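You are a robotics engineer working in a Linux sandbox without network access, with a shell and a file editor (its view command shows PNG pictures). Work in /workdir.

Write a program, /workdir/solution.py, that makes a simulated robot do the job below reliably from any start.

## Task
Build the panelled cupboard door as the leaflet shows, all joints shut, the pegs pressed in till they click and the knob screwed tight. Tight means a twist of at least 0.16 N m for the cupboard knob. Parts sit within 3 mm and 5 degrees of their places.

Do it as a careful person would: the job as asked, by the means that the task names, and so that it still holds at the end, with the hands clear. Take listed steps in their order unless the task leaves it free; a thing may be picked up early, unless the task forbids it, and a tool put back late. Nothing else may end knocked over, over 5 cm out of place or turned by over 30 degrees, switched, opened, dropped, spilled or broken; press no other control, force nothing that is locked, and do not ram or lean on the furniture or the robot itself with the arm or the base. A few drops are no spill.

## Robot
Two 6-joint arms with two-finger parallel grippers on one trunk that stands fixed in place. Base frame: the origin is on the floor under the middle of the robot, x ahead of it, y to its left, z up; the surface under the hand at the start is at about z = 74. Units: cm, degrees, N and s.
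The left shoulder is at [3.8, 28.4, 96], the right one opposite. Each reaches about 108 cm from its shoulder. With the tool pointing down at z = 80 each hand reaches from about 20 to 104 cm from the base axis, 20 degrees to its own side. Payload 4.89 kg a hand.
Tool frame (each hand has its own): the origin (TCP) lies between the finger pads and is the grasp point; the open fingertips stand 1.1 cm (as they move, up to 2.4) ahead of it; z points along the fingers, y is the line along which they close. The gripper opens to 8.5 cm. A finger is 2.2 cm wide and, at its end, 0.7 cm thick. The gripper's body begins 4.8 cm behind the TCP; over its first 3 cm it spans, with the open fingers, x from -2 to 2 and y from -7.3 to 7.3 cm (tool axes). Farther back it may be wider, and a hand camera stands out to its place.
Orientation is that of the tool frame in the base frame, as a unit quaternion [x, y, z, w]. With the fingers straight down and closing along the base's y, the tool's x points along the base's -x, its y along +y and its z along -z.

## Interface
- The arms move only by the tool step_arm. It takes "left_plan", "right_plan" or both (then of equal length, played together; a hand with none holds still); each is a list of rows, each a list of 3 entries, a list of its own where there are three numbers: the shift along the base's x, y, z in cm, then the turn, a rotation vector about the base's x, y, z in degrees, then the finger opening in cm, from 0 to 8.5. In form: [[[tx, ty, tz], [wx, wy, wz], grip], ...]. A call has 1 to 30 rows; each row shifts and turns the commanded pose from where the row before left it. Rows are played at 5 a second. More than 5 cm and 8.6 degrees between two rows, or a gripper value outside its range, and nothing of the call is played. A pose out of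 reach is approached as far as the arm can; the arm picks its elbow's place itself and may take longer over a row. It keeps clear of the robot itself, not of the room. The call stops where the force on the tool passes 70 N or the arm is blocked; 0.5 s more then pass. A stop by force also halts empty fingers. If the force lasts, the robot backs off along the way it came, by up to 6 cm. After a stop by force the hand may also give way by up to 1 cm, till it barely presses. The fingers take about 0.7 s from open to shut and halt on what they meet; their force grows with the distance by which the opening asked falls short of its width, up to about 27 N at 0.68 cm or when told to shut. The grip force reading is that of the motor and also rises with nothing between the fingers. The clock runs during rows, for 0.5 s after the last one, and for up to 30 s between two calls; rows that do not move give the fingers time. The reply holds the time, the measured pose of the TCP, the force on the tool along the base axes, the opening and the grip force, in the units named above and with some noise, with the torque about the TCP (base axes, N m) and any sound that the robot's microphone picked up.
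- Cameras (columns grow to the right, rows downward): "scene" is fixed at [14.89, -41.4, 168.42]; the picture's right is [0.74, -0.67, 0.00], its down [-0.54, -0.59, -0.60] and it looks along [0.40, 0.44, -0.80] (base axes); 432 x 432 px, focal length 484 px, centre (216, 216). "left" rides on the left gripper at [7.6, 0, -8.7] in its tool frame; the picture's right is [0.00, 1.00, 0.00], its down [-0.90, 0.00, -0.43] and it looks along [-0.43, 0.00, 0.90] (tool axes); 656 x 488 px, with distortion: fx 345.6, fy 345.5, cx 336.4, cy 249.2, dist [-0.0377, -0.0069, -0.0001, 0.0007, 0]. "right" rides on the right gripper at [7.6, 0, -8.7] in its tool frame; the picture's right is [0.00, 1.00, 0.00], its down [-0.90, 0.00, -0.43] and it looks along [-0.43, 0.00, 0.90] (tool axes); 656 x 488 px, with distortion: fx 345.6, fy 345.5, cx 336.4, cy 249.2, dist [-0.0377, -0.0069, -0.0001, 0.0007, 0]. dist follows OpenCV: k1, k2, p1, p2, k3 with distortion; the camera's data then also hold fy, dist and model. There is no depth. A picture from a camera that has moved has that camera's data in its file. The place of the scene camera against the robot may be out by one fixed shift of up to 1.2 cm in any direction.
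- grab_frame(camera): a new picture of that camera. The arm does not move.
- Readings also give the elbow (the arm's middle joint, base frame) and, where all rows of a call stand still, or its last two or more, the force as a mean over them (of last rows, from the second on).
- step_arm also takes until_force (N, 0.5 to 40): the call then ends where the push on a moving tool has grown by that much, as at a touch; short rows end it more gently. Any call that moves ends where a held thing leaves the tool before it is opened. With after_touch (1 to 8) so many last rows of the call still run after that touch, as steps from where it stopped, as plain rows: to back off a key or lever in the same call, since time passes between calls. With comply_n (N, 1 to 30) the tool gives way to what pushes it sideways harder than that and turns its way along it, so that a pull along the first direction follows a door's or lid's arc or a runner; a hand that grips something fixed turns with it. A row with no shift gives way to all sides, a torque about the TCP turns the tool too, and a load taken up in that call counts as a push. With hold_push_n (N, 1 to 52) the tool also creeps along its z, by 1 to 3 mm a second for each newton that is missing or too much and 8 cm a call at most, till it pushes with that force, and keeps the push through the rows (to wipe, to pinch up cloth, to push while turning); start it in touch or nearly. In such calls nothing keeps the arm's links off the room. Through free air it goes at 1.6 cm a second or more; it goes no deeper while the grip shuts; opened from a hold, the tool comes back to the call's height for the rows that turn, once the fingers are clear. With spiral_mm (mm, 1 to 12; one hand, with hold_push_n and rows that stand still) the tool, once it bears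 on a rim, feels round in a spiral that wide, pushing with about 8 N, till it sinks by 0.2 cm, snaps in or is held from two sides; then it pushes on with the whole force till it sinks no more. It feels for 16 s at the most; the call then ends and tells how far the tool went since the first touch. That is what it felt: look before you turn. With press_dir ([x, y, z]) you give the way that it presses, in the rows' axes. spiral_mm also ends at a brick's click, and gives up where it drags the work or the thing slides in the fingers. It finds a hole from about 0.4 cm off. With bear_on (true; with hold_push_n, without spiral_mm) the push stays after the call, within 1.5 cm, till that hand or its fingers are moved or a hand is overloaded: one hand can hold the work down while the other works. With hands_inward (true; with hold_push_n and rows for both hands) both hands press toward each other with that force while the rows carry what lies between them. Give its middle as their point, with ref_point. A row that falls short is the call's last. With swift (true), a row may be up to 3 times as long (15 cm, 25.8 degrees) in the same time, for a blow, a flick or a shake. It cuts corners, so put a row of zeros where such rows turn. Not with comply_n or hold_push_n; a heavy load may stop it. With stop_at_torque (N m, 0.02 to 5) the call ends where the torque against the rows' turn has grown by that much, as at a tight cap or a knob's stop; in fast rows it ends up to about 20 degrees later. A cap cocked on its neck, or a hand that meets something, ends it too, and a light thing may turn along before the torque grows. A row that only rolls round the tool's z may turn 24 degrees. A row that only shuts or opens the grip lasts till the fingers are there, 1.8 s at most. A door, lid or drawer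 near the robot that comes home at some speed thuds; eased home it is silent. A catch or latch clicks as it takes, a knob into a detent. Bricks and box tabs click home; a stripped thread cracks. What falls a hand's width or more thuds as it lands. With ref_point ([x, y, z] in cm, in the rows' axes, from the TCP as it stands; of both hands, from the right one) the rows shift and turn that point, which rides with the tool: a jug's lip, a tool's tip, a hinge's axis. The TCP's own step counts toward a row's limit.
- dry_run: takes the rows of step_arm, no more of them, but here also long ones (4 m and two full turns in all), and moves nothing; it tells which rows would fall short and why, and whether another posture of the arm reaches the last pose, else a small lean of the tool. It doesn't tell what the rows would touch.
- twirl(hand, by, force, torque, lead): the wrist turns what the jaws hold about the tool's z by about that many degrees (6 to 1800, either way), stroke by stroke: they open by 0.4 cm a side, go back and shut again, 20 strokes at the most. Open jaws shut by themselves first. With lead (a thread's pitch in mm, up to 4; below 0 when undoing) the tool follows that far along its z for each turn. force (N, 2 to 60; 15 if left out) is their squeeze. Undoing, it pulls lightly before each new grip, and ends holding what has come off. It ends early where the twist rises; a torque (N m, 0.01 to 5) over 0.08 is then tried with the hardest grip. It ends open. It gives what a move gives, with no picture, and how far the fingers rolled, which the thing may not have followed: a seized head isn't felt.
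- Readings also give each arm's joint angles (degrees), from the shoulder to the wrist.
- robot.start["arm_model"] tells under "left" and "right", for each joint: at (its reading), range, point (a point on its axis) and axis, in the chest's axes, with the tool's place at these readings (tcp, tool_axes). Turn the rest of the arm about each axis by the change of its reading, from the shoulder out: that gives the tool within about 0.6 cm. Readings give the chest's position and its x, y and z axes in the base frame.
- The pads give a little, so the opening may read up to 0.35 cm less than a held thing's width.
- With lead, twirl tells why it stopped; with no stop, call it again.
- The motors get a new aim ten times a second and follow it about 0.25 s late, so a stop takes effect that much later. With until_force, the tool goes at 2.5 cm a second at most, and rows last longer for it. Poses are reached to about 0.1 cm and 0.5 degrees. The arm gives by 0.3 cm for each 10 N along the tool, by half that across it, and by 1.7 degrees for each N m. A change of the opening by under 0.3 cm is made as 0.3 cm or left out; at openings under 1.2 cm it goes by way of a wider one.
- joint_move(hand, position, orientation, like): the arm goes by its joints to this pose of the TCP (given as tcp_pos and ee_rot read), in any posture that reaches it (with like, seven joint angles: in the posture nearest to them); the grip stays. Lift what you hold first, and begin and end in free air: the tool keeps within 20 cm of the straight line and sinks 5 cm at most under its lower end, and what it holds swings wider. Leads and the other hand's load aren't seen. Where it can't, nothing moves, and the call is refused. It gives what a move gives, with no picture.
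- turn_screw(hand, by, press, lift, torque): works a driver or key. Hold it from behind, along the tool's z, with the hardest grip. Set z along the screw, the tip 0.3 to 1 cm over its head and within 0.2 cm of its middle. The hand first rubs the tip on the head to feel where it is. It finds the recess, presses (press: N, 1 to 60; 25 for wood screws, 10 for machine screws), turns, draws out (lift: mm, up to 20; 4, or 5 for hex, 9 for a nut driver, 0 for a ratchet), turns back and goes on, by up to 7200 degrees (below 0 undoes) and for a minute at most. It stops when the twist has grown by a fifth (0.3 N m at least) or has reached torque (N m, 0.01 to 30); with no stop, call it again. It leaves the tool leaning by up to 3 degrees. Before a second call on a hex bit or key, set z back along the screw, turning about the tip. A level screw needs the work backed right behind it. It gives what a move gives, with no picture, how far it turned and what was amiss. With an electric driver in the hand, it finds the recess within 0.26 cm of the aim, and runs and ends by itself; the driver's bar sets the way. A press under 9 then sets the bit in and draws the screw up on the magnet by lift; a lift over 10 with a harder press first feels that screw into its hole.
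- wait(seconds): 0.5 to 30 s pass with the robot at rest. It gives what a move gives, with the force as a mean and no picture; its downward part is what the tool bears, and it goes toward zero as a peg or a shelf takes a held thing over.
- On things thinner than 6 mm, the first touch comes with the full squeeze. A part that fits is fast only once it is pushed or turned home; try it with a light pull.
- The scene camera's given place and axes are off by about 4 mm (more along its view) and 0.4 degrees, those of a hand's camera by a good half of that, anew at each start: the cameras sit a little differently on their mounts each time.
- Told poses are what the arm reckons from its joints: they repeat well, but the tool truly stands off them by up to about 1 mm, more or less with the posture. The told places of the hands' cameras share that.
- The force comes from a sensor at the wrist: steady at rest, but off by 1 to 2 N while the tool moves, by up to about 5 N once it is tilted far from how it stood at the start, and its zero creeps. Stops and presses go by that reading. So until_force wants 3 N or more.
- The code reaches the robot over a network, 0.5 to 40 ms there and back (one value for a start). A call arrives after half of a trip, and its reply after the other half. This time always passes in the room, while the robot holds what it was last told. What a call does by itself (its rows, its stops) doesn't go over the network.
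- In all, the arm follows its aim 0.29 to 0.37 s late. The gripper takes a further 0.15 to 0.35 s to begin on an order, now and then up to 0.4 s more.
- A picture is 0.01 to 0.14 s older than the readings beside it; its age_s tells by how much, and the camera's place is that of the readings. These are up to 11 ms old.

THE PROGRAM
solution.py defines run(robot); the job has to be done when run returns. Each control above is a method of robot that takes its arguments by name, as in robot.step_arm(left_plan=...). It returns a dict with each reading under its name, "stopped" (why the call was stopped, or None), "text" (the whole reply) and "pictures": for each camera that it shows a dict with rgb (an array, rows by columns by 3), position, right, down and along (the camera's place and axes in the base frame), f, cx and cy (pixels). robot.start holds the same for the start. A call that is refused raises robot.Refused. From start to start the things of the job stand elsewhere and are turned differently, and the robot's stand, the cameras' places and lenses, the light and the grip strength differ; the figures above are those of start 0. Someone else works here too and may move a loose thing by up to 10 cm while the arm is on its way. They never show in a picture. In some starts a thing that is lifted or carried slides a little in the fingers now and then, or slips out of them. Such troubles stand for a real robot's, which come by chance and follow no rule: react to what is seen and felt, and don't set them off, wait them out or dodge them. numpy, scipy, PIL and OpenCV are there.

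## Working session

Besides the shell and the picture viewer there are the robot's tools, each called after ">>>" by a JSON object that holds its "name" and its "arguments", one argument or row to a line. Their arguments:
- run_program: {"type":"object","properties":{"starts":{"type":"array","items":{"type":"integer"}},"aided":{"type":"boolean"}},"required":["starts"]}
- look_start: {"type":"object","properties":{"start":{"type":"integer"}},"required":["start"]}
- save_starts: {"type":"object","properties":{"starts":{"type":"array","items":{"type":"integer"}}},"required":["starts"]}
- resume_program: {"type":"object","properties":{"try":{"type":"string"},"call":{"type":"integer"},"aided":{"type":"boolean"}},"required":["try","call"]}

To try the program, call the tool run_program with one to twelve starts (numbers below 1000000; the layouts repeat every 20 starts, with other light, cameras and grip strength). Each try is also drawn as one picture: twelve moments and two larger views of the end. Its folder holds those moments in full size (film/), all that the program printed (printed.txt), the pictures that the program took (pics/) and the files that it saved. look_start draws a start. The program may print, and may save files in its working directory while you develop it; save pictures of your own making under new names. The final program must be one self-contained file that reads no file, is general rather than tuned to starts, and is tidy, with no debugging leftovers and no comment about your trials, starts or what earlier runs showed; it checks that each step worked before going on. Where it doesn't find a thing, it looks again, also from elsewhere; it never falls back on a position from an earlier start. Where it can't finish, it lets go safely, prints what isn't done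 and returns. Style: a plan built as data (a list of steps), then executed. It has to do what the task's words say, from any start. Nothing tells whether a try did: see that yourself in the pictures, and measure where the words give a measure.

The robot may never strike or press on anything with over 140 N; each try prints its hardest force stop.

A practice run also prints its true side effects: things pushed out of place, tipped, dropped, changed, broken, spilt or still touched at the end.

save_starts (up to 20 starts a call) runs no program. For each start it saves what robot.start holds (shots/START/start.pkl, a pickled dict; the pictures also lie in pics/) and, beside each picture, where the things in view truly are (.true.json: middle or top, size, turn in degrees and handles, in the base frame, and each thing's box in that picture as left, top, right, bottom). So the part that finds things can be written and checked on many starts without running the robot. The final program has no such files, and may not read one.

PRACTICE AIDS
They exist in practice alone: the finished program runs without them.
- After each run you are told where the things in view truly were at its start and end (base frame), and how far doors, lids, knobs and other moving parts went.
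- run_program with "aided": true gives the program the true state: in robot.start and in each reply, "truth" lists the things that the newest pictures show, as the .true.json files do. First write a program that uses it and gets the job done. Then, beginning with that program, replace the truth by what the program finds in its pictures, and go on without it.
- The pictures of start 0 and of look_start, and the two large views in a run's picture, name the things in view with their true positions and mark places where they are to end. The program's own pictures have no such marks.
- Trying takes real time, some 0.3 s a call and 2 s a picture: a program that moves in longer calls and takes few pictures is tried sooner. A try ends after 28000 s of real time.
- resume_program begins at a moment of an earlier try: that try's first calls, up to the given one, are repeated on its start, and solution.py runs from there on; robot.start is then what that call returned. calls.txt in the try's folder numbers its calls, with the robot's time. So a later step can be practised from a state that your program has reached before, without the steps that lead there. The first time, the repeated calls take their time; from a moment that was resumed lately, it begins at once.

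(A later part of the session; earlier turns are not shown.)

```bash
cd /workdir; cat src/10_model.py src/20_view.py src/35_fit.py
```

```text
"""Builds the panelled cupboard door against the batten on the table.

Units are cm, degrees and N, in the base frame. A flat pose is (x, y, yaw); that of a part which lies on others goes
on with its rise over the table and any tilt about the base's x and y. Every part has its long side along its own x
and its groove, if it has just one, on its own +y side.
"""
import copy
import functools
import itertools
import re
from dataclasses import dataclass, replace

import cv2
import numpy as np
from scipy.optimize import least_squares
from scipy.spatial import ConvexHull
from scipy.spatial.transform import Rotation

TABLE = 74.0
THICK = 2.7
HOVER = 6.5
RELEASE = .5
GIVE = .15  # how far the fingertips lag when they draw a part along
ROUND = 15
SIDE = {'left': 1, 'right': -1}
STILL = (0, 0, 0), (0, 0, 0)


@dataclass(frozen=True, eq=False)
class Kind:
    """The shape and look of a sort of thing, and the ways to hold it across its first box."""
    boxes: tuple                # concentric: half length, half width, bottom, top
    holes: tuple = ()           # x, y, z, radius
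    colour: tuple = (0, 0, 0)   # against the table's: log brightness, log red/green, log green/blue
    symmetry: int = 360         # the least turn that leaves it the same
    floors: tuple = (.5,)       # heights for the fingertips, the best first
    shifts: tuple = (0,)        # distances of the grip from the middle
    lean: int = 30              # the most that the tool may lean
    tilt: float = 0             # how far it has fallen over, head toward -x

    @property
    def half(self):
        return np.max(self.boxes, 0)[:2]

    @property
    def width(self):
        return 2 * self.boxes[0][1]

    @property
    def middle(self):
        return np.array([0, 0, TABLE + np.mean(self.boxes[0][2:])])


def peg_kind(tilt, level):
    """A peg that has fallen over so far, with its lowest point on a level. It is held toward its upper end."""
    c, s = abs(np.cos(np.radians(tilt))), np.sin(np.radians(tilt))
    rise = 2.15 * c + .45 * s
    floor = level + rise + .55 * c - .35 * s
    return Kind(((2.15 * s + .45 * c, .45, level, level + 2 * rise),), symmetry=360 if tilt else ROUND,
                floors=(floor - .2, floor, floor + .15, floor + .3) if tilt % 90 else (floor,),
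                lean=70 if tilt else 35, tilt=tilt,
                shifts=(0, -1.2, 1.2) if tilt == 90 else (1.2 * s * np.sign(tilt - 90),))


def edgewise(kind):
    """A rail or stile that stands on a long edge, with its top toward +y."""
    half = kind.half[1]
    boxes = tuple((x, (top - bottom) / 2, half - y, half + y) for x, y, bottom, top in kind.boxes)
    return replace(kind, boxes=boxes, holes=(), floors=(2 * half - 1.5,), lean=0)


STILE = Kind(((15.5, 2.2, 0, THICK),), tuple((x, .7, THICK, .46) for x in (-12.5, 0, 12.5)), (.4, .23, .19),
             floors=(.5, 2), shifts=(0, 2, -2, 3.6, -3.6), lean=20)
RAIL = Kind(((6, 2, 0, THICK), (8.8, 1.2, .92, 1.78)), tuple((x, 0, 1.78, .515) for x in (-7.5, 7.5)), (.38, .24, .18),
            floors=(.5, 1.95), shifts=(0, 2, -2, 3.6, -3.6))
DARK_RAIL = replace(RAIL, colour=(.15, .23, .07), symmetry=180)
PANEL = Kind(((4.5, 2.75, 0, THICK), (6.7, 4.85, .95, 1.75)), (), (.7, .11, .22), 180, (1.8,), (0, 2, -2), 0)
FIELD = Kind(((4.5, 2.75, THICK, THICK),))  # a panel's top
BLOCK = Kind(((5.4, 3.6, 0, 2),), (), (.6, 0, .12), lean=0)
BATTEN = Kind(((17, .8, 0, 1.8),), tuple((x, 0, 1.8, .35) for x in (-14, 0, 14)), (.5, 0, .12))
KNOB = Kind(((1.5, 1.5, 0, 3.2),), symmetry=ROUND, floors=(1.5,), lean=35)
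UPENDED_KNOB = replace(KNOB, floors=(.4,), tilt=180)
LYING_KNOB = Kind(((1.6, 1.5, 0, 2.9),), floors=(.4,), shifts=(-.6,), lean=70, tilt=90)
SEATED_KNOB = Kind(((1.5, 1.5, 3.3, 6.5),), symmetry=ROUND, floors=(4.5,), lean=0)
SOCKET = .8  # the level of a peg's tip in the block
PEG, PRESSED_PEG, STANDING_PEG, LYING_PEG = peg_kind(0, SOCKET), peg_kind(0, .35), peg_kind(0, 0), peg_kind(90, 0)
ENDWISE_PEGS = {90 + skew: Kind(((.45, 2.15, 0, .9),), symmetry=180, floors=(.1,), shifts=(0, shift, -shift), lean=0)
                for size, shift in ((0, .85), (8, .7), (16, .45), (24, .25)) for skew in (size, -size)}  # by their turn
STUD = np.array([6.2, -.2, 3.8])
PEG_SPOTS = [(x, y, 0) for y in (1.8, -1.8) for x in (3.6, 0, -3.6)]


@dataclass(frozen=True)
class Slot:
    """A part's place in the door, and the length of the lane along which it slides there. The door's origin
    lies on the batten's face, and its x points away from the robot."""
    name: str
    part: str
    place: tuple
    lane: float


SLOTS = (Slot('hinge stile', 'hinge stile', (-2.2, 0, 90), 2.5),
         Slot('left rail', 'end rail', (-10.4, 12.5, 180), 4),
         Slot('right rail', 'end rail', (-10.4, -12.5, 0), 4),
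         Slot('middle rail', 'dark rail', (-10.4, 0, 0), 4),
         Slot('left panel', 'panel', (-10.4, 6.25, 0), 16),
         Slot('right panel', 'panel', (-10.4, -6.25, 0), 16),
         Slot('knob stile', 'knob stile', (-18.6, 0, -90), 5.5))


@dataclass(eq=False)
class Thing:
    """Lies at its place on the table, or at that place on its base; the place is None while it is not known."""
    name: str
    kind: Kind
    place: tuple = None
    base: 'Thing' = None
    slot: Slot = None
    groove_seen: bool = False

    @property
    def pose(self):
        if self.base is None:
            return self.place
        return None if self.base.pose is None else compose(self.base.pose, self.place)


class Trouble(Exception):
    """A step did not work; the text says what was seen or felt."""


# ---------------------------------------------------------------- geometry

def wrap(angle, period=360):
    return (angle + period / 2) % period - period / 2


def turn(yaw):
    c, s = np.cos(np.radians(yaw)), np.sin(np.radians(yaw))
    return np.array([[c, -s, 0], [s, c, 0], [0, 0, 1]])


def frame(pose):
    """A pose's axes and origin."""
    if len(pose) == 3:
        return turn(pose[2]), (pose[0], pose[1], TABLE)
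    tilt = Rotation.from_rotvec((*pose[4:], 0, 0, 0)[:3], degrees=True).as_matrix()
    return tilt @ turn(pose[2]), (pose[0], pose[1], TABLE + pose[3])


def to_world(pose, points):
    axes, origin = frame(pose)
    return np.asarray(points, float) @ axes.T + origin


def to_local(pose, points):
    axes, origin = frame(pose)
    return (np.asarray(points, float) - origin) @ axes


def compose(pose, offset):
    x, y, z = to_world(pose, (offset[0], offset[1], 0))
    return np.array([x, y, wrap(pose[2] + offset[2]), z - TABLE, *pose[4:]])[:len(pose)]


def relative(pose, other):
    return np.append(to_local(pose, frame(other)[1])[:2], wrap(other[2] - pose[2]))


def unit(vectors):
    return vectors / (np.linalg.norm(vectors, axis=-1, keepdims=True) + 1e-9)


def corners(xs, ys, zs):
    return np.array(list(itertools.product(xs, ys, zs)), float)


def fingertip(opening):
    """How far the fingertips stand ahead of the TCP."""
    return 2.4 - .956 * (5.69 - np.sqrt(5.715 ** 2 - (opening / 2 - .52) ** 2))


# ---------------------------------------------------------------- pictures

CAMERA_AT = np.array([7.6, 0, -8.7])
CAMERA_AXES = np.array([[0, 1, 0], [-.903, 0, -.43], [-.43, 0, .903]])


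class View:
    """A hand camera's picture, with the pixels that the gripper hides marked."""

    def __init__(self, picture, opening, mount):
        self.rgb = picture['rgb'].astype(np.float32)
        self.told = np.array(picture['position']), np.array([picture[k] for k in ('right', 'down', 'along')])
        self.focal = np.array([picture['f'], picture.get('fy', picture['f'])])
        self.centre = np.array([picture['cx'], picture['cy']])
        self.dist = picture.get('dist', (0,) * 5)
        self.set_mount(mount)
        self.open_pixels = self.gripper_mask(opening, mount)
        self.red = cv2.GaussianBlur(self.rgb[..., 0] - .4 * self.rgb[..., 2], (0, 0), .8)
        self.log = np.log(cv2.GaussianBlur(self.rgb, (0, 0), .9) + 1)
        self.tint = None

    def set_mount(self, mount):
        """Corrects the told place by a shift and a rotation vector in the camera's own axes."""
        position, axes = self.told
        self.position = position + mount[:3] @ axes
        self.axes = Rotation.from_rotvec(mount[3:], degrees=True).as_matrix().T @ axes

    def lens(self, rays):
        x, y = np.moveaxis(rays[..., :2] / np.maximum(rays[..., 2:], 1e-3), -1, 0)
        k1, k2, p1, p2, k3 = self.dist
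        r2 = np.minimum(x * x + y * y, 2)
        scale = 1 + r2 * (k1 + r2 * (k2 + r2 * k3))
        bent = np.stack([x * scale + 2 * p1 * x * y + p2 * (r2 + 2 * x * x),
                         y * scale + 2 * p2 * x * y + p1 * (r2 + 2 * y * y)], -1)
        return np.clip(bent * self.focal + self.centre, -5000, 5000)

    def project(self, points):
        return self.lens((points - self.position) @ self.axes.T)

    def gripper_mask(self, opening, mount):
        mask = np.full(self.rgb.shape[:2], 1, np.uint8)
        half, tip = opening / 2, fingertip(opening)
        finger = corners((-1.3, 1.3), (half - .15, half + 1.4), (tip - 4.5, tip + .2))
        links = np.vstack([corners((-2, 2), (half - .2, half + 2.6), (tip - 3.9,)),
                           corners((-2, 2), (1.2, 8), (-6.2,))])
        palm = corners((-2, 2), (0, 5), (-7.5, -5.3))
        for body, side in itertools.product((finger, links, palm), (1, -1)):
            rays = (body * (1, side, 1) - CAMERA_AT) @ CAMERA_AXES.T - mount[:3]
            cv2.fillConvexPoly(mask, cv2.convexHull(self.lens(rays).astype(np.int32)), 0)
        mask[:2] = mask[-2:] = mask[:, :2] = mask[:, -2:] = 0
        return mask

    def sample(self, image, points):
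        """The image's values at points in the room, and whether the picture shows them."""
        shape, count = points.shape[:-1], points.size // 3
        uv = np.zeros((count // 512 + 1, 512, 2), np.float32)
        uv.reshape(-1, 2)[:count] = self.project(points.reshape(-1, 3))
        values = cv2.remap(image, uv, None, cv2.INTER_LINEAR, borderMode=cv2.BORDER_REPLICATE)
        shown = cv2.remap(self.open_pixels, uv, None, cv2.INTER_NEAREST).ravel()[:count] > 0
        return values.reshape(-1, *image.shape[2:])[:count].reshape(shape + image.shape[2:]), shown.reshape(shape)

    def change(self, points, steps):
        """How much the colour differs between a step before and a step behind each point, up to 1."""
        ahead, behind = (self.sample(self.log, points + way * steps)[0] for way in (1, -1))
        return np.tanh(np.linalg.norm(ahead - behind, axis=-1) / .2)

    def set_tint(self, bare_points):
        """Expresses the picture's colours against the table's, read at points that are mostly bare table."""
        red, green, blue = np.moveaxis(self.log, -1, 0)
        tint = np.dstack([self.log.mean(2), red - green, green - blue])
        values, shown = self.sample(tint, bare_points)
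        self.tint = tint - np.median(values[shown] if shown.sum() > 20 else tint[self.open_pixels > 0], 0)
        clipped = self.rgb[..., 0] > 245
        self.tint[clipped, 1] = np.maximum(self.tint[clipped, 1], self.tint[clipped, 2] / 2)

    def without(self, points):
        """The same view, with what lies behind a convex thing marked as not shown."""
        view = copy.copy(self)
        ahead = points[(points - self.position) @ self.axes[2] > 2]
        if len(ahead) > 2:
            hull = cv2.convexHull(self.project(ahead).astype(np.int32))
            view.open_pixels = cv2.fillConvexPoly(self.open_pixels.copy(), hull, 0)
        return view


BLOOM = .035  # how far beyond its true place a bright edge shows


def outline(kind):
    """Points on the kind's level edges, and at each the way in which the picture should turn darker."""
    points, ways = [], []
    for *half, bottom, top in kind.boxes:
        for axis, sign, z in itertools.product((0, 1), (1, -1), (bottom, top)):
            run = half[1 - axis] - .3
            way = np.eye(3)[axis] * sign
            for along in np.linspace(-run, run, int(run * 4) + 2):
                points.append(way * half[axis] + np.eye(3)[1 - axis] * along + (0, 0, z))
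                ways.append(way)
    for *centre, radius in kind.holes:
        for way in (turn(angle)[:, 0] for angle in range(0, 360, 20)):
            points.append(centre + way * radius)
            ways.append(-way)
    return np.array(points), np.array(ways)


def covered(points, eye, things):
    """Which points lie in or behind one of the things, given as (kind, pose)."""
    hidden = np.zeros(len(points), bool)
    for kind, pose in things:
        start = to_local(pose, points)
        ray = to_local(pose, eye) - start + 1e-9
        for x, y, bottom, top in kind.boxes:
            cuts = (np.array([(-x, -y, bottom - .01), (x, y, top + .01)])[:, None] - start) / ray
            hidden |= np.maximum(cuts.min(0).max(1), 0) < cuts.max(0).min(1)
    return hidden


class Edges:
    """How sharply one view turns darker across a part's expected edges, where no other part lies before or behind."""

    def __init__(self, view, kind, pose, others, span):
        self.view = view
        local, ways = outline(kind)
        local = local + ways * BLOOM
        points, across = to_world(pose, local), ways @ frame(pose)[0].T
        self.pixel = np.linalg.norm(points.mean(0) - view.position) / view.focal[0]
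        self.steps = np.arange(-int(span / self.pixel) * 2 - 8, int(span / self.pixel) * 2 + 9) * self.pixel / 2
        values, shown = view.sample(view.red, points[:, None] + across[:, None] * self.steps[:, None])
        beside = points + across * .15 + np.outer(local[:, 2] > 0, (0, 0, .03))
        sight = beside - view.position
        depth = np.minimum(np.where((sight * across).sum(1) < 0, .3, 1.05), local[:, 2])
        backdrop = beside - sight * (depth / sight[:, 2])[:, None]
        keep = (shown[:, abs(self.steps) < 3 * self.pixel].all(1) & ~covered(beside, view.position, [(kind, pose)])
                & ~covered(backdrop, view.position, others))
        drop = -np.gradient(values, axis=1) * 2 / (values + 15)
        self.strength = (np.tanh(np.maximum(drop, 0) / .15) * shown)[keep]
        self.local, self.ways, self.points, self.across = local[keep], ways[keep], points[keep], across[keep]

    def score(self, moves):
        """The summed strength for each small move (dx, dy, dyaw) of the part in its own axes."""
        lever = np.radians(self.local[:, 0] * self.ways[:, 1] - self.local[:, 1] * self.ways[:, 0])
        shift = moves @ np.column_stack([self.ways[:, :2], lever]).T
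        index = np.clip(np.rint((shift - self.steps[0]) * 2 / self.pixel), 0, len(self.steps) - 1).astype(int)
        return self.strength[np.arange(len(self.local)), index].sum(1)

    def lock(self):
        """Notes where in the picture the nearest real edge runs, and how clear it is."""
        near = self.strength * np.exp(-.5 * (self.steps / self.pixel / 2.5) ** 2)
        peak = self.steps[near.argmax(1)]
        mass = (self.strength * (abs(self.steps - peak[:, None]) < 2.1 * self.pixel)) ** 3 + 1e-12
< truncated lines 334-348 >
...e, others, span):
    return [e for e in (Edges(view, kind, pose, others, span) for view in views) if len(e.local) > 12]


def fit(kind, pose, views, others=(), span=.8):
    """Refines a pose by the part's edges. Gives it with the share of the shown edge points that agree: the
    lesser of that on its long sides and that on its ends and holes."""
    edges = edges_in(views, kind, pose, others, 2 * span)
    if not edges:
        return pose, 0
    steps = np.linspace(-span, span, 17)
    moves = corners(steps, steps, np.degrees(steps[::2] / np.hypot(*kind.half)))
    pose = compose(pose, moves[sum(e.score(moves) for e in edges).argmax()])
    for _ in range(3):
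        edges = edges_in(views, kind, pose, others, 0)
        if not edges:
            return pose, 0
        for e in edges:
            e.lock()
        start = pose
        pose = least_squares(lambda p: np.concatenate([e.cost(p) for e in edges] + [(p - start) * .5]), start).x
    agrees = np.concatenate([(abs(e.misfit(pose)) < 1.7) & (e.weight > .2) for e in edges])
    on_side = np.concatenate([abs(e.ways[:, 1]) == 1 for e in edges])
    return pose, min(agrees[group].sum() / (group.sum() + 4) for group in (on_side, ~on_side))


def find_fallen(views, kind, bounds, things):
    """How a part rests that may have fallen onto the things: the share of its edges that agree, its kind and pose."""
    chart = Chart(views, bounds, 3)
    for other, pose in things:
        if (other is PANEL) == (kind is PANEL):
            chart.shown *= outside(other, to_local(pose, chart.points)) > .5
    _, near = chart.match(kind, chart.like(kind.colour))
    rests = [(0, 0, 0), (THICK, 0, 0)] + [(1.2, *(17 * turn(near[2] + angle)[:2, 0])) for angle in range(0, 360, 45)]
    rests += [(3, *(roll * turn(near[2])[:2, 0])) for roll in (40, -40)]
    guesses = itertools.product([kind], {STILE: (0, 180), PANEL: (0, 90)}.get(kind, (0,)), rests)
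    found = []
    for shape, angle, rest in [*guesses] + [(edgewise(kind), 0, rest) for rest in rests[:2] if kind is not PANEL]:
        pose = np.append(near + (0, 0, angle), rest)
        for span in (1.6, .4, .2):
            pose, share = fit(shape, pose, views, things, span)
        found.append((share, shape, pose))
    return max(found, key=lambda option: option[0])


def calibrate(views, things):
    """The camera's true mount, from views of resting things with the wrist turned all round; None where
    the views do not agree on it."""
    mount, poses = np.zeros(6), np.array([pose for _, pose in things])

    def cost(values, soft):
        for view in views:
            view.set_mount(values[:6])
        now = values[6:].reshape(-1, 3)
        errors = [e.misfit(now[i]) * e.weight / 3 if soft else e.cost(now[i]) for i, e in edges]
        return np.concatenate(errors + [values[:6] * 3, (now - poses).ravel() * .1])

    for first in (True, False, False):
        edges, agreeing = [], set()
        for (i, (kind, _)), view in itertools.product(enumerate(things), views):
            others = things[:i] + things[i + 1:]
            pose, share = fit(kind, poses[i], [view], others, .9 if first else .2)
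            for e in edges_in([view], kind, pose, others, 0):
                if share > .45 and len(e.local) > 60:
                    e.lock()
                    edges.append((i, e))
                    if np.linalg.norm((pose - poses[i])[:2]) < .08:
                        agreeing.add(view)
        values = least_squares(cost, np.append(mount, poses), args=(first,)).x
        cost(values, first)
        mount, poses = values[:6], values[6:].reshape(-1, 3)
    return mount if len(agreeing) >= .7 * len(views) else None


KNOB_PROFILE = np.array([(1.1, 3.2), (1.47, 2.8), (1.35, 1.6), (.9, 0)])  # radius, height


def knob_scores(views, places):
    """For each place, how evenly a standing knob shows there: two sharp rings, an outline darker than the table
    and a greyer top."""
    ways = np.array([turn(angle)[:, 0] for angle in range(0, 360, 24)])
    total, count = np.zeros((2, len(places), len(ways)))
    for view in views:
        light = np.minimum(view.tint[..., 0], .5)
        warmth = np.minimum(cv2.GaussianBlur(view.tint[..., 1] + view.tint[..., 2], (0, 0), 1.5), .05)
        seen = np.flatnonzero(view.sample(light, places + (0, 0, 2.8))[1])

        def drop(image, first, second):
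            return view.sample(image, first)[0] - view.sample(image, second)[0]

        for chunk in np.array_split(seen, len(seen) // 9000 + 1):
            feet, rays = places[chunk, None], places[chunk] - view.position
            slope = rays @ ways.T / (-rays[:, 2:] - 2.8)
            widest = KNOB_PROFILE[(KNOB_PROFILE[:, 0] + slope[..., None] * KNOB_PROFILE[:, 1]).argmax(-1)]
            rim = feet + ways * widest[..., :1] + widest[..., 1:] * (0, 0, 1)
            pixel = ways * np.linalg.norm(rays, axis=1)[:, None, None] / view.focal[0]
            rings = [feet + ways * radius + (0, 0, height) for radius, height in KNOB_PROFILE[:2]]
            signs = [np.linalg.norm(drop(view.log, ring + pixel, ring - pixel), axis=-1) for ring in rings]
            signs += [drop(light, rim + ways * .3, rim - ways * .15),
                      drop(warmth, rim + ways * .7, feet + ways * .8 + (0, 0, 3))]
            shown = view.sample(light, rim + ways * .3)[1]
            total[chunk] += np.tanh(np.array(signs) / .15).mean(0) * shown
            count[chunk] += shown
    scores = total / (count + .3)
    return scores.mean(1) - scores.std(1) / 2


def find_knob(views, bounds, things):
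    """The best place for the knob within bounds and clear of the things, and its score up to 1."""
    for cell in (.25, .05):
        places = grid(np.arange(*bounds[0], cell), np.arange(*bounds[1], cell), TABLE).reshape(-1, 3)
        for kind, pose in things:
            places = places[outside(kind, to_local(pose, places)) > 1]
        if not len(places):
            return 0, None
        scores = knob_scores(views, places)
        best = places[scores.argmax(), :2]
        bounds = best[:, None] + (-.4, .4)
    return scores.max(), np.append(best, 0)


def best_trace(view, lines, near, yaws):
    """Where near a place the picture best shows edges along some lines: a score up to 1 and the pose."""
    points, steps, found = [], [], []
    for a, b in (pair for line in lines for pair in zip(line, line[1:])):
        count = int(np.linalg.norm(b - a) / .3) + 1
        points += [a + (b - a) * (i + .5) / count for i in range(count)]
        steps += [np.cross(b - a, (0, 0, .07)) / np.linalg.norm((b - a)[:2])] * count
    places = grid(*(np.arange(-2, 2, .08) + near[:2, None]), TABLE).reshape(-1, 1, 3)
    for yaw in yaws:
        spots, across = places + points @ turn(yaw).T, steps @ turn(yaw).T
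        scores = (view.change(spots, across) - view.change(spots, np.cross(across, (0, 0, 1)))).mean(1)
        found.append((scores.max(), np.append(places[scores.argmax(), 0, :2], yaw)))
    return max(found, key=lambda option: option[0])


def knob_attitude(view, near):
    """How the knob rests, by a picture taken straight above it: its kind, a score up to 1 and its pose."""
    top, head, bore, foot = ([turn(angle)[:, 0] * radius + (0, 0, height) for angle in range(0, 361, 20)]
                             for radius, height in (*KNOB_PROFILE[:2], (.3, 3.2), (.95, 3.2)))
    flank = np.array([(1.6, 0, 2), (1.6, 1, 1.5), (.2, 1, 1.5), (0, 1.47, 1.5),
                      (-1.2, 1.47, 1.5), (-1.6, 1.1, 1.5), (-1.6, 0, 2.4)])
    standing = UPENDED_KNOB, *best_trace(view, (bore, foot), near, (0,))
    if standing[1] < .36:
        standing = KNOB, *best_trace(view, (top, head), near, (0,))
    lying = LYING_KNOB, *best_trace(view, (flank, flank * (1, -1, 1)), near, range(0, 360, 8))
    return max(standing, lying, key=lambda option: option[1])


# A peg is (middle, axis from tip to head). Its outline has rows of (way along the axis, radius, direction in the
# picture), first for its two flanks, then for its head and its tapered tip.
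PEG_OUTLINE = np.array([(along, .45, angle) for angle in (0, 180) for along in (-1.3, -.6, .1, .8, 1.5, 2)]
                       + [(2.15, .44, angle) for angle in (50, 90, 130)]
                       + [(-2, .33, -20), (-2.15, .27, -90), (-2, .33, 200)])


def peg_edges(views, pegs):
    """For each peg and each point of its outline, how sharply the views change across it, up to 1."""
    middles, axes = pegs[:, None, 0], pegs[:, None, 1]
    along, radius, angle = PEG_OUTLINE.T[..., None]
    c, s = np.cos(np.radians(angle)), np.sin(np.radians(angle))
    total = count = 0
    for view in views:
        rays = middles - view.position
        pixel = np.linalg.norm(rays, axis=-1, keepdims=True) / view.focal[0]
        side = unit(np.cross(axes, rays))
        ahead, squash = np.cross(unit(rays), side), (axes * unit(rays)).sum(-1, keepdims=True) ** 2
        outward = (c * side + s * squash * ahead) / np.sqrt(c * c + s * s * squash + 1e-4)
        points = middles + axes * along + radius * outward
        across, onward = (view.change(points, way * pixel) for way in (c * side + s * ahead, c * ahead - s * side))
        shown = view.sample(view.red, points)[1]
        total, count = total + (across - .3 * onward) * shown, count + shown
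    return total / (count + .3)


def peg_colour(views, points):
    tints, shown = map(np.array, zip(*(view.sample(view.tint, points) for view in views)))
    likeness = np.exp(-.5 * (((tints - (.55, .07, .2)) / (.45, .065, .085)) ** 2).sum(-1))
    return (likeness * shown).sum(0) / (shown.sum(0) + .3)


def peg_belief(views, pegs):
    """For each peg, how well the weakest of its flanks and its pair of ends shows, with a share for its colour."""
    *flanks, ends = (part.mean(1) for part in np.split(peg_edges(views, pegs), 3, 1))
    colour = peg_colour(views, pegs[:, :1] + pegs[:, 1:] * [[-.8], [.5], [1.9]]).mean(1)
    return np.min([*flanks, ends + .1], 0) + colour / 2


def tops(points, things, margin=0):
    """For each box of the things and each point, the level of the box's top if it lies under the point, else 0."""
    return np.array([top * (abs(to_local(pose, points)[:, :2]) < (x + margin, y + margin)).all(1)
                     for kind, pose in things for x, y, _, top in kind.boxes])


def resting_pegs(bounds, things):
    """Pegs that stand, lie or sit in a hole within bounds, on whatever is there; by attitude and place."""
    feet = grid(*(np.arange(low, high, .25) for low, high in bounds), TABLE).reshape(-1, 3)
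    feet[:, 2] += tops(feet, things).max(0)
    attitudes = [(2.15, (0, 0, 1)), (.95, (0, 0, 1))] + [(.45, turn(yaw)[:, 0]) for yaw in range(0, 180, 15)]
    return [np.stack([feet + (0, 0, height), 0 * feet + axis], 1) for height, axis in attitudes]


def likely_pegs(views, bounds, things, known):
    """Yields the places that look most like a peg, the best first, away from the known places."""
    pegs = np.vstack([row[peg_colour(views, row[:, 0]) > .15] for row in resting_pegs(bounds, things)])
    beliefs = np.concatenate([peg_belief(views, part) for part in np.array_split(pegs, len(pegs) // 5000 + 1)])
    for place in known:
        beliefs[np.linalg.norm(pegs[:, 0, :2] - place[:2], axis=1) < .8] = 0
    while len(pegs) and beliefs.max() > 0:
        place = pegs[beliefs.argmax(), 0] * (1, 1, 0)
        beliefs[np.linalg.norm(pegs[:, 0, :2] - place[:2], axis=1) < 2] = 0
        yield place


def fit_peg(views, bounds, things):
    """The peg that close views show best about some bounds: the belief in it, its tilt, its level and its pose.
    A panel's recess looks much like a peg that lies in it, so such a peg is believed less."""
    pegs, random = np.vstack(resting_pegs(bounds, things)), np.random.default_rng(0)
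    for spread in (.25, .15, .1, .06, .04, .02):
        pegs = np.repeat(pegs[np.argsort(peg_edges(views, pegs).mean(1))[-30:]], 50, 0)
        pegs += random.normal(0, spread, pegs.shape) * [[1], [.5]]
        pegs[::2, 1] *= np.where(pegs[::2, 1, 2:] < .6, -1, 1)
        pegs[:, 1] = unit(pegs[:, 1])
    middle, axis = best = pegs[peg_edges(views, pegs).mean(1).argmax()]
    seen = np.degrees(np.arccos(axis[2]))
    below = tops(middle + np.outer((-1.5, 0, 1.5), axis), things, .6).ravel()
    tilts = (0,) if seen < 10 else (90,) if abs(seen - 90) < 8 else (90, seen) if abs(seen - 90) < 15 else (seen,)
    misfit, tilt, level = min((abs(peg_kind(tilt, level).middle[2] - middle[2]), tilt, level)
                              for tilt in tilts for level in {*below, SOCKET * (tilt == 0)})
    like_recess = tilt == 90 and level == PANEL.boxes[1][3]
    belief = peg_belief(views, best[None])[0] - max(misfit - .3, 0) / 4 - .15 * like_recess
    if tilt % 90:
        level = max(middle[2] - peg_kind(tilt, 0).middle[2], 0)
    return belief, tilt, level, np.append(middle[:2], np.degrees(np.arctan2(-axis[1], -axis[0])))


def groove_depth(view, pose, side, others):
    """How much darker the middle of a rail's side is than its upper lip; None where the view does not show it."""
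    lip, slot = (to_world(pose, corners(np.linspace(-5, 5, 15), (2 * side,), zs)).reshape(15, -1, 3)
                 for zs in ((2, 2.2), (1.2, 1.4, 1.6)))
    light = np.log(view.rgb[..., 0] + 5)
    (upper, _), (lower, shown) = view.sample(light, lip), view.sample(light, slot)
    shown = shown.all(1) & ~covered(slot[:, 0] + turn(pose[2])[:, 1] * side * .1, view.position, others)
    return np.median((upper.mean(1) - lower.mean(1))[shown]) if shown.sum() > 5 else None


def paleness(views, pose):
    """Lower for the dark rail than for the end rails."""
    points = to_world(pose, corners(np.linspace(-5, 5, 11), (-1, 0, 1), (THICK,)))
    tints = np.vstack([values[shown] for values, shown in (view.sample(view.tint, points) for view in views)])
    return np.median(tints, 0) @ (.3, -.3, 1)


def stud_is_bare(view, pose):
    """Whether the knob stile's wood shows round the stud."""
    points = to_world(pose, corners(STUD[0] + np.array([-.6, .6]), STUD[1] + np.array([-.6, .6]), (THICK,)))
    return np.median(view.sample(view.tint, points)[0][:, 1:].sum(1)) > .22


def brassiness(views, pose):
    """How much yellower a stile is at the stud's place than beside it."""
    levels = []
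    for view in views:
        points = to_world(pose, STUD + corners((0, -2, 2), (0,), (-.5,)))
        yellow, shown = view.sample(view.tint[..., 2] - view.tint[..., 1], points)
        if shown.all():
            levels.append(yellow[0] - yellow[1:].mean())
    return np.mean(levels or [0])


def hole_shows(view, pose):
    """Whether a part on its edge has a peg hole in the middle of its +y side."""
    points = to_world(pose, corners(np.linspace(-2, 2, 17), (THICK / 2,), np.linspace(1.2, 3.2, 9)))
    light = view.sample(view.log, points)[0][:, 0].reshape(17, -1)
    return (np.median(light, 0) - light.min(0)).max() > .25
```

```bash
cd /workdir; cat src/40_arm.py src/50_bench.py
```

```text
# ---------------------------------------------------------------- the arms
# A tool pose is (x, y, z, yaw, lean, bank). At yaw 0 the camera is on the robot's side of the fingers; a lean tips
# the fingers away from the camera, about the line along which they close, and a bank takes that line off the level.

def rotation(tool):
    (c, bank_c), (s, bank_s) = np.cos(np.radians(tool[4:])), np.sin(np.radians(tool[4:]))
    return turn(tool[3]) @ [[1, 0, 0], [0, bank_c, -bank_s], [0, bank_s, bank_c]] @ [[-c, 0, s], [0, 1, 0], [-s, 0, -c]]


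def tool_pose(point, axes):
    yaw = np.degrees(np.arctan2(-axes[0, 1], axes[1, 1]))
    ahead = turn(yaw)[:, 0] @ axes
    return np.array([*point, yaw, *np.degrees([np.arctan2(ahead[2], -ahead[0]), np.arcsin(axes[2, 1])])])


def raised(tool, height):
    return tool + (0, 0, height, 0, 0, 0)


@functools.lru_cache(None)
def hand_spheres(opening):
    """Spheres (x, y, z, radius) in the tool frame that outline the fingers, their links, the camera and the body."""
    parts = [corners(np.linspace(-1.1, 1.1, 5), np.outer((1, -1), (opening / 2, opening / 2 + thick)).ravel(),
                     (fingertip(opening) - depth,))
             for depth, thick in ((0, .75), (.7, .98), (1.4, 1.23), (2.2, 1.5), (3, 2.1), (3.9, 2.7))]
    parts += [corners((-2, 0, 2), np.linspace(-7.3, 7.3, 15), (-4.8,)),
              corners(np.linspace(4, 11, 7), np.linspace(-3, 3, 6), (-7,)), corners((11,), (-3, 0, 3), (-10, -13))]
    return np.vstack([np.pad(np.vstack(parts), ((0, 0), (0, 1))), [(0, 0, z, 4.5) for z in (-9.5, -12, -16, -20)]])


class Posture:
    """How an arm stands at a tool pose: its stretch from the shoulder, its last joint's roll and its wrist."""

    def __init__(self, side, tool):
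        axes, shoulder = rotation(tool), np.array([6, 42 * side, 96])
        wrist = tool[:3] - 24.2 * axes[:, 2]
        x, y, _ = wrist - shoulder
        heading = np.degrees(np.arctan2(y, x) + side * np.arcsin(13.4 / max(np.hypot(x, y), 14)))
        ahead, across, _ = turn(heading).T
        link = np.cross(axes[:, 2], across)
        knuckle = wrist - 10 * link / np.linalg.norm(link)
        self.stretch = np.hypot((knuckle - shoulder) @ ahead, knuckle[2] - shoulder[2])
        self.roll = np.degrees(np.arctan2(-link @ axes[:, 1], -link @ axes[:, 0]))
        self.yaw = heading + self.roll + wrap(tool[3] - heading - self.roll)
        self.spheres = np.column_stack([[wrist, knuckle, knuckle + 13.4 * side * across], [6] * 3])
        self.possible = (20 < self.stretch < 81 and abs(self.roll) < 168 and side * tool[1] > -36
                         and -72 < tool[4] < 37 and knuckle[2] > TABLE + 8)


class Arm:
    def __init__(self, robot, name):
        self.robot, self.name, self.side = robot, name, SIDE[name]
        self.reply = robot.start
        self.opening = 8.5
        self.mount = np.zeros(6)
        self.clicks = 0
        self.rest = np.array([50, 52 * self.side, 104, 0, 0, 0])

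    def reading(self, name):
        return self.reply[f'{self.name}_{name}']

    @property
    def axes(self):
        return Rotation.from_quat(self.reading('ee_rot')).as_matrix()

    @property
    def tool(self):
        return tool_pose(self.reading('tcp_pos'), self.axes)

    def call(self, control, **arguments):
        """Runs a control of the robot and gives the reason for which it stopped, if any."""
        try:
            self.reply = getattr(self.robot, control)(**arguments)
        except self.robot.Refused as refusal:
            raise Trouble(f'the robot refused {control}: {refusal}')
        self.clicks += bool(re.search('snap|click', str(self.reply.get('heard'))))
        return self.reply['stopped']

    def play(self, rows, **options):
        """Plays rows of (shift, turn). Tells whether they ended at the force that until_force asks for."""
        plan = [[list(map(float, shift)), list(map(float, twist)), float(self.opening)] for shift, twist in rows]
        for first in range(0, len(plan), 30):
            stopped = self.call('step_arm', **{f'{self.name}_plan': plan[first:first + 30]}, **options)
            if stopped and 'as much as was asked' in stopped:
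                return True
            if stopped:
                raise Trouble(stopped)
        return False

    def line(self, start, goal, pace):
        """Tool poses a row apart from start to goal, turning the way round that the wrist allows."""
        start, goal = (np.array([*tool[:3], Posture(self.side, tool).yaw, *tool[4:]]) for tool in (start, goal))
        count = max(np.linalg.norm((goal - start)[:3]) / pace, np.linalg.norm((goal - start)[3:]) / 7.5)
        return np.linspace(start, goal, int(count) + 2)

    def rows(self, goal, pace):
        line = self.line(self.tool, goal, pace)
        axes = Rotation.from_matrix([self.axes] + [rotation(tool) for tool in line[1:]])
        return list(zip(np.diff(line[:, :3], axis=0), (axes[1:] * axes[:-1].inv()).as_rotvec(degrees=True)))

    def move(self, goal, within=.5):
        """Goes straight to a tool pose through free air, and corrects what is left over."""
        for _ in range(3):
            self.play(self.rows(goal, 4 if self.opening else 3) + [STILL])
            miss = np.linalg.norm((self.tool - goal)[:3])
            if miss < within:
                return
        if miss > .5:
            raise Trouble(f'the {self.name} hand stays {miss:.1f} cm short of its aim')

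    def rise(self):
        self.move(raised(self.tool, max(TABLE + 12 - self.tool[2], 0)))

    def touch(self, goal, force, pace=.5):
        """Feels its way toward a tool pose. Tells whether it met something."""
        return self.play(self.rows(goal, pace), until_force=force)

    def jaws(self, opening):
        self.opening = opening
        self.play([STILL])

    def holds(self, width):
        return -.45 < self.reading('opening') - width < .3

    def view(self):
        picture = self.robot.grab_frame(camera=self.name)['pictures'][self.name]
        return View(picture, self.reading('opening'), self.mount)


# ---------------------------------------------------------------- what is known of the table

@dataclass(frozen=True)
class Grip:
    """A way to hold a thing: by which arm, where along it and how deep, how turned and how wide opened for it."""
    arm: Arm
    kind: Kind
    shift: float
    flip: float
    lean: float
    floor: float
    slack: float

    @property
    def opening(self):
        return self.kind.width + self.slack

    def tool(self, pose, height=0):
        """The tool pose that holds a thing at its pose, or that stands off its top by some height."""
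        c, s = np.cos(np.radians(self.lean)), np.sin(np.radians(self.lean))
        tip = fingertip(self.kind.width)
        axes, origin = frame(compose(pose, (self.shift, 0, self.flip)))
        point = origin + axes @ ((.6 - tip) * s, 0, self.floor + tip * c + 1.1 * abs(s) + height)
        return tool_pose(point, axes @ rotation((0, 0, 0, 0, self.lean, 0)))

    def leaving(self, after):
        """The same hold once the tool has tipped and raised the thing so that it rests as the kind after."""
        lean = self.lean + (self.kind.tilt - after.tilt) * (1 if self.flip else -1)
        plain = replace(self, kind=after, shift=0, lean=lean, floor=0, slack=RELEASE)
        now, then = self.tool((0, 0, 0)), plain.tool((0, 0, 0))
        shift, _, floor = after.middle - then[:3] - rotation(then) @ rotation(now).T @ (self.kind.middle - now[:3])
        return replace(plain, shift=shift, floor=floor)


def rim(kind):
    """Points round a kind's plan, at the height of its foot."""
    return np.unique(outline(kind)[0][::3] * (1, 1, 0), axis=0) + (0, 0, kind.boxes[0][2])


def spacing(thing, kind, pose):
    """How far a thing lies from the plan of a kind at a pose; negative where they overlap."""
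    return outside(kind, to_local(pose, to_world(thing.pose, rim(thing.kind)))).min()


def alike(kind, pose):
    return [compose(pose, (0, 0, angle)) for angle in range(0, 360, kind.symmetry)]


class Bench:
    """The things on the table, and the room that they leave."""

    def __init__(self, robot):
        self.arms = [Arm(robot, name) for name in SIDE]
        self.active = self.arms[0]
        self.hinge, self.knob_stile = Thing('hinge stile', STILE), Thing('knob stile', STILE)
        self.batten, self.block, self.knob = Thing('batten', BATTEN), Thing('peg block', BLOCK), Thing('knob', KNOB)
        self.things = [self.batten, self.hinge, self.knob_stile, Thing('panel', PANEL), Thing('panel', PANEL),
                       self.block, Thing('dark rail', DARK_RAIL), Thing('end rail', RAIL), Thing('end rail', RAIL),
                       self.knob]
        self.pegs = [Thing('peg', PEG, base=self.block, place=spot) for spot in PEG_SPOTS]
        self.table = self.leaflet = self.site = self.held = self.underway = self.inspector = None
        self.surveys = self.block_yaw = 0
        self.done = set()

    @property
    def door(self):
        return compose(self.hinge.pose, (0, -2.2, -90)) if self.hinge.slot else self.site

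    def loose(self):
        return [thing for thing in self.things if not (thing.slot or thing.base or thing in (self.batten, self.block))]

    def built(self):
        return [thing for thing in self.things if thing.slot]

    def arms_near(self, thing):
        return sorted(self.arms, key=lambda arm: -arm.side * thing.pose[1])

    def lag(self, part, slot):
        """A part's pose against its slot, in the door's axes; the yaw as far as the part's symmetry tells."""
        off = relative(self.door, part.pose) - slot.place
        return np.append(off[:2], wrap(off[2], part.kind.symmetry))

    def solids(self, *skip):
        """The resting things, as (kind, pose)."""
        skip += self.held[:1] if self.held else ()
        return [(thing.kind, thing.pose) for thing in self.things + self.pegs
                if thing.pose is not None and thing not in skip]

    def clearance(self, spheres, solids):
        """The least gap between some spheres and the wall behind the table, the leaflet or the solids."""
        points, faces = spheres[:, :3], self.leaflet.equations
        gaps = [self.table[0, 1] + 3 - points[:, 0], (points @ faces[:, :3].T + faces[:, 3]).max(1)]
        for kind, pose in solids:
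            local = abs(to_local(pose, points))
            gaps += [(local - (x, y, top)).max(1) for x, y, _, top in kind.boxes]
        return (np.min(gaps, 0) - spheres[:, 3]).min()

    def room(self, arm, tool, opening, solids, load=()):
        """The least gap between the hand at a tool pose and all else; far below 0 where the arm cannot stand so."""
        posture = Posture(arm.side, tool)
        if not posture.possible:
            return -np.inf
        spheres = np.vstack([hand_spheres(opening), *load])
        spheres[:, :3] = spheres[:, :3] @ rotation(tool).T + tool[:3]
        return self.clearance(np.vstack([spheres, posture.spheres]), solids)

    def strain(self, arm, tool, opening, solids):
        """How awkward a tool pose is; infinite where it cannot be taken."""
        above = Posture(arm.side, raised(tool, HOVER))
        gap = self.room(arm, tool, opening, solids) if above.possible else -1
        if gap < .05:
            return np.inf
        return (6 * max(.8 - gap, 0) + max(above.stretch - 77, 0) + max(-arm.side * tool[1], 0) / 10
                + abs(above.roll) / 90 + max(tool[4] - 15, 0) / 5)

    def choose_grip(self, thing, start, goals, after=None, **limits):
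        """The easiest grip that takes a thing from the start to one of the goals, given as (cost, pose), where it
        may rest as another kind. Gives it with the poses at which it takes and leaves the thing, or None.
        Limits override those of the thing's kind."""
        kind, solids = replace(thing.kind, **limits), self.solids(thing)
        after = after or kind
        ends = ([(0, pose) for pose in alike(kind, start)],
                [(cost, pose) for cost, goal in goals for pose in alike(after, goal)])
        options = itertools.product(self.arms, kind.shifts, (0, 180) if kind.symmetry == 360 else (0,),
                                    range(-kind.lean, kind.lean + 1, 5), kind.floors, (1.6, .8, RELEASE))
        grips = [Grip(arm, kind, *option) for arm, *option in options]

        def fuss(grip):
            return (abs(grip.lean) / 4 + abs(grip.shift) / 2 + 3 * (grip.floor - kind.floors[0]) + 1.5 / grip.slack ** 2
                    + 1.5 * (grip.arm is not self.active))

        best = np.inf, None
        for grip in sorted(grips, key=fuss):
            total, chosen = fuss(grip), []
            for end, hold in zip(ends, (grip, grip.leaving(after))):
                least, where = best[0] - total, None
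                for cost, pose in end:
                    if cost < least and hold.floor > (-.5 if hold.kind.tilt else 0):
                        cost += self.strain(hold.arm, hold.tool(pose), hold.opening, solids)
                        if cost < least:
                            least, where = cost, pose
                if where is None:
                    break
                total += least
                chosen.append(where)
            else:
                best = total, (grip, *chosen)
        return best[1]

    def vantage(self, arm, pose, aim):
        """A clear tool pose, turned like the flat pose, that has it at the aim in the tool frame, or None."""
        for lean in (0, 10, 20, -10):
            tool = np.array([*to_world(pose, (0, 0, 2)), pose[2], lean, 0])
            tool[:3] -= rotation(tool) @ aim
            if self.room(arm, tool, 8.5, self.solids()) > 1:
                return tool

    def route(self, arm, goal, load):
        """Waypoints to a tool pose: straight, else by way of a height, else also backing off from the leaflet."""
        if self.leaflet is None:
            return [goal]
        up, over = (raised(tool, max(TABLE + 12 - tool[2], 0)) for tool in (arm.tool, goal))
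        backs = [np.append(min(tool[0], self.batten.pose[0] - 22), tool[1:]) for tool in (up, over)]
        solids = self.solids()

        def gap(way):
            return min(1.2, *(self.room(arm, tool, arm.opening, solids, load)
                              for a, b in zip([arm.tool] + way, way) for tool in arm.line(a, b, 2)[1:]))

        return max([[goal], [up, over, goal], [up, *backs, over, goal]], key=gap)

    def lane(self, slot, part, margin):
        """The box that a part sweeps on its way into a slot, as (kind, pose)."""
        x, y = abs(turn(slot.place[2])[:2, :2]) @ part.kind.half
        box = Kind(((x + slot.lane / 2 + margin, y + margin, 0, THICK),))
        return box, compose(self.door, (slot.place[0] - slot.lane / 2, slot.place[1], 0))

    def in_the_way(self, slot, part):
        lane = self.lane(slot, part, 2)
        return [thing for thing in self.loose() if thing is not part and spacing(thing, *lane) < 0]

    def free_spots(self, thing, near):
        """Places for a thing off the door's ground and clear of all else, as (cost, pose), the best first.
        Where it rests askew, its own place comes last: a peg may lie unseen under it."""
        cells = grid(*(np.arange(low, high, .5) for low, high in self.table), TABLE)
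        ground = Kind(((17.5, 18, 0, 0),)), compose(self.door, (-17.5, 0, 0))
        low, high = self.leaflet.min_bound[:2], self.leaflet.max_bound[:2]
        gaps = [outside(kind, to_local(pose, cells)) for kind, pose in self.solids(thing) + [ground]]
        gaps += [np.maximum(low - cells[..., :2], cells[..., :2] - high).max(-1) - 2,
                 np.minimum(cells[..., :2] - self.table[:, 0], self.table[:, 1] - cells[..., :2]).min(-1)]
        gaps = np.min(gaps, 0)
        suspect = (outside(thing.kind, to_local(near, cells)) < 1) & (len(near) > 3)
        centres = np.argwhere(gaps[::3, ::3] > thing.kind.half[1]) * 3
        spots = []
        for yaw in range(0, min(thing.kind.symmetry, 180), 15):
            index = np.rint(centres[:, None] + (rim(thing.kind) @ turn(yaw).T)[:, :2] * 2).astype(int)
            under = tuple(np.clip(index, 0, np.array(gaps.shape) - 1).T)
            gap, places = gaps[under].min(0), cells[tuple(centres.T)][:, :2]
            costs = (np.linalg.norm(places - near[:2], axis=1) / 8 + 2 * np.maximum(3 - gap, 0)
                     + np.maximum(places[:, 0] - 75, 0) / 3 + 12 * suspect[under].any(0))
            spots += [(costs[i], np.append(places[i], yaw + flip)) for i in np.argsort(costs + 99 * (gap < 1))[:25:3]
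                      for flip in range(0, thing.kind.symmetry, 180) if gap[i] >= 1]
        return sorted(spots, key=lambda spot: spot[0])[:60]

    def choose_site(self):
        """Where along the batten to build: by the hinge stile if it lies there, and clear of the peg block."""
        face = compose(self.batten.pose, (0, .8, -90))
        lying = relative(face, self.hinge.pose)

        def cost(shift):
            x, y, _ = to_local(compose(face, (0, shift, 0)), to_world(self.block.pose, rim(BLOCK))).T
            gap = np.min([np.maximum(-27 - x, abs(y) - 15.5), np.maximum(-33.5 - x, abs(y) - 11.2)])
            return 10 * max(3 - gap, 0) + abs(shift - lying[1] * (lying[0] > -8)) / 2 + abs(shift) / 4

        self.site = compose(face, (0, min(np.arange(-4.5, 4.6, .1), key=cost), 0))
```

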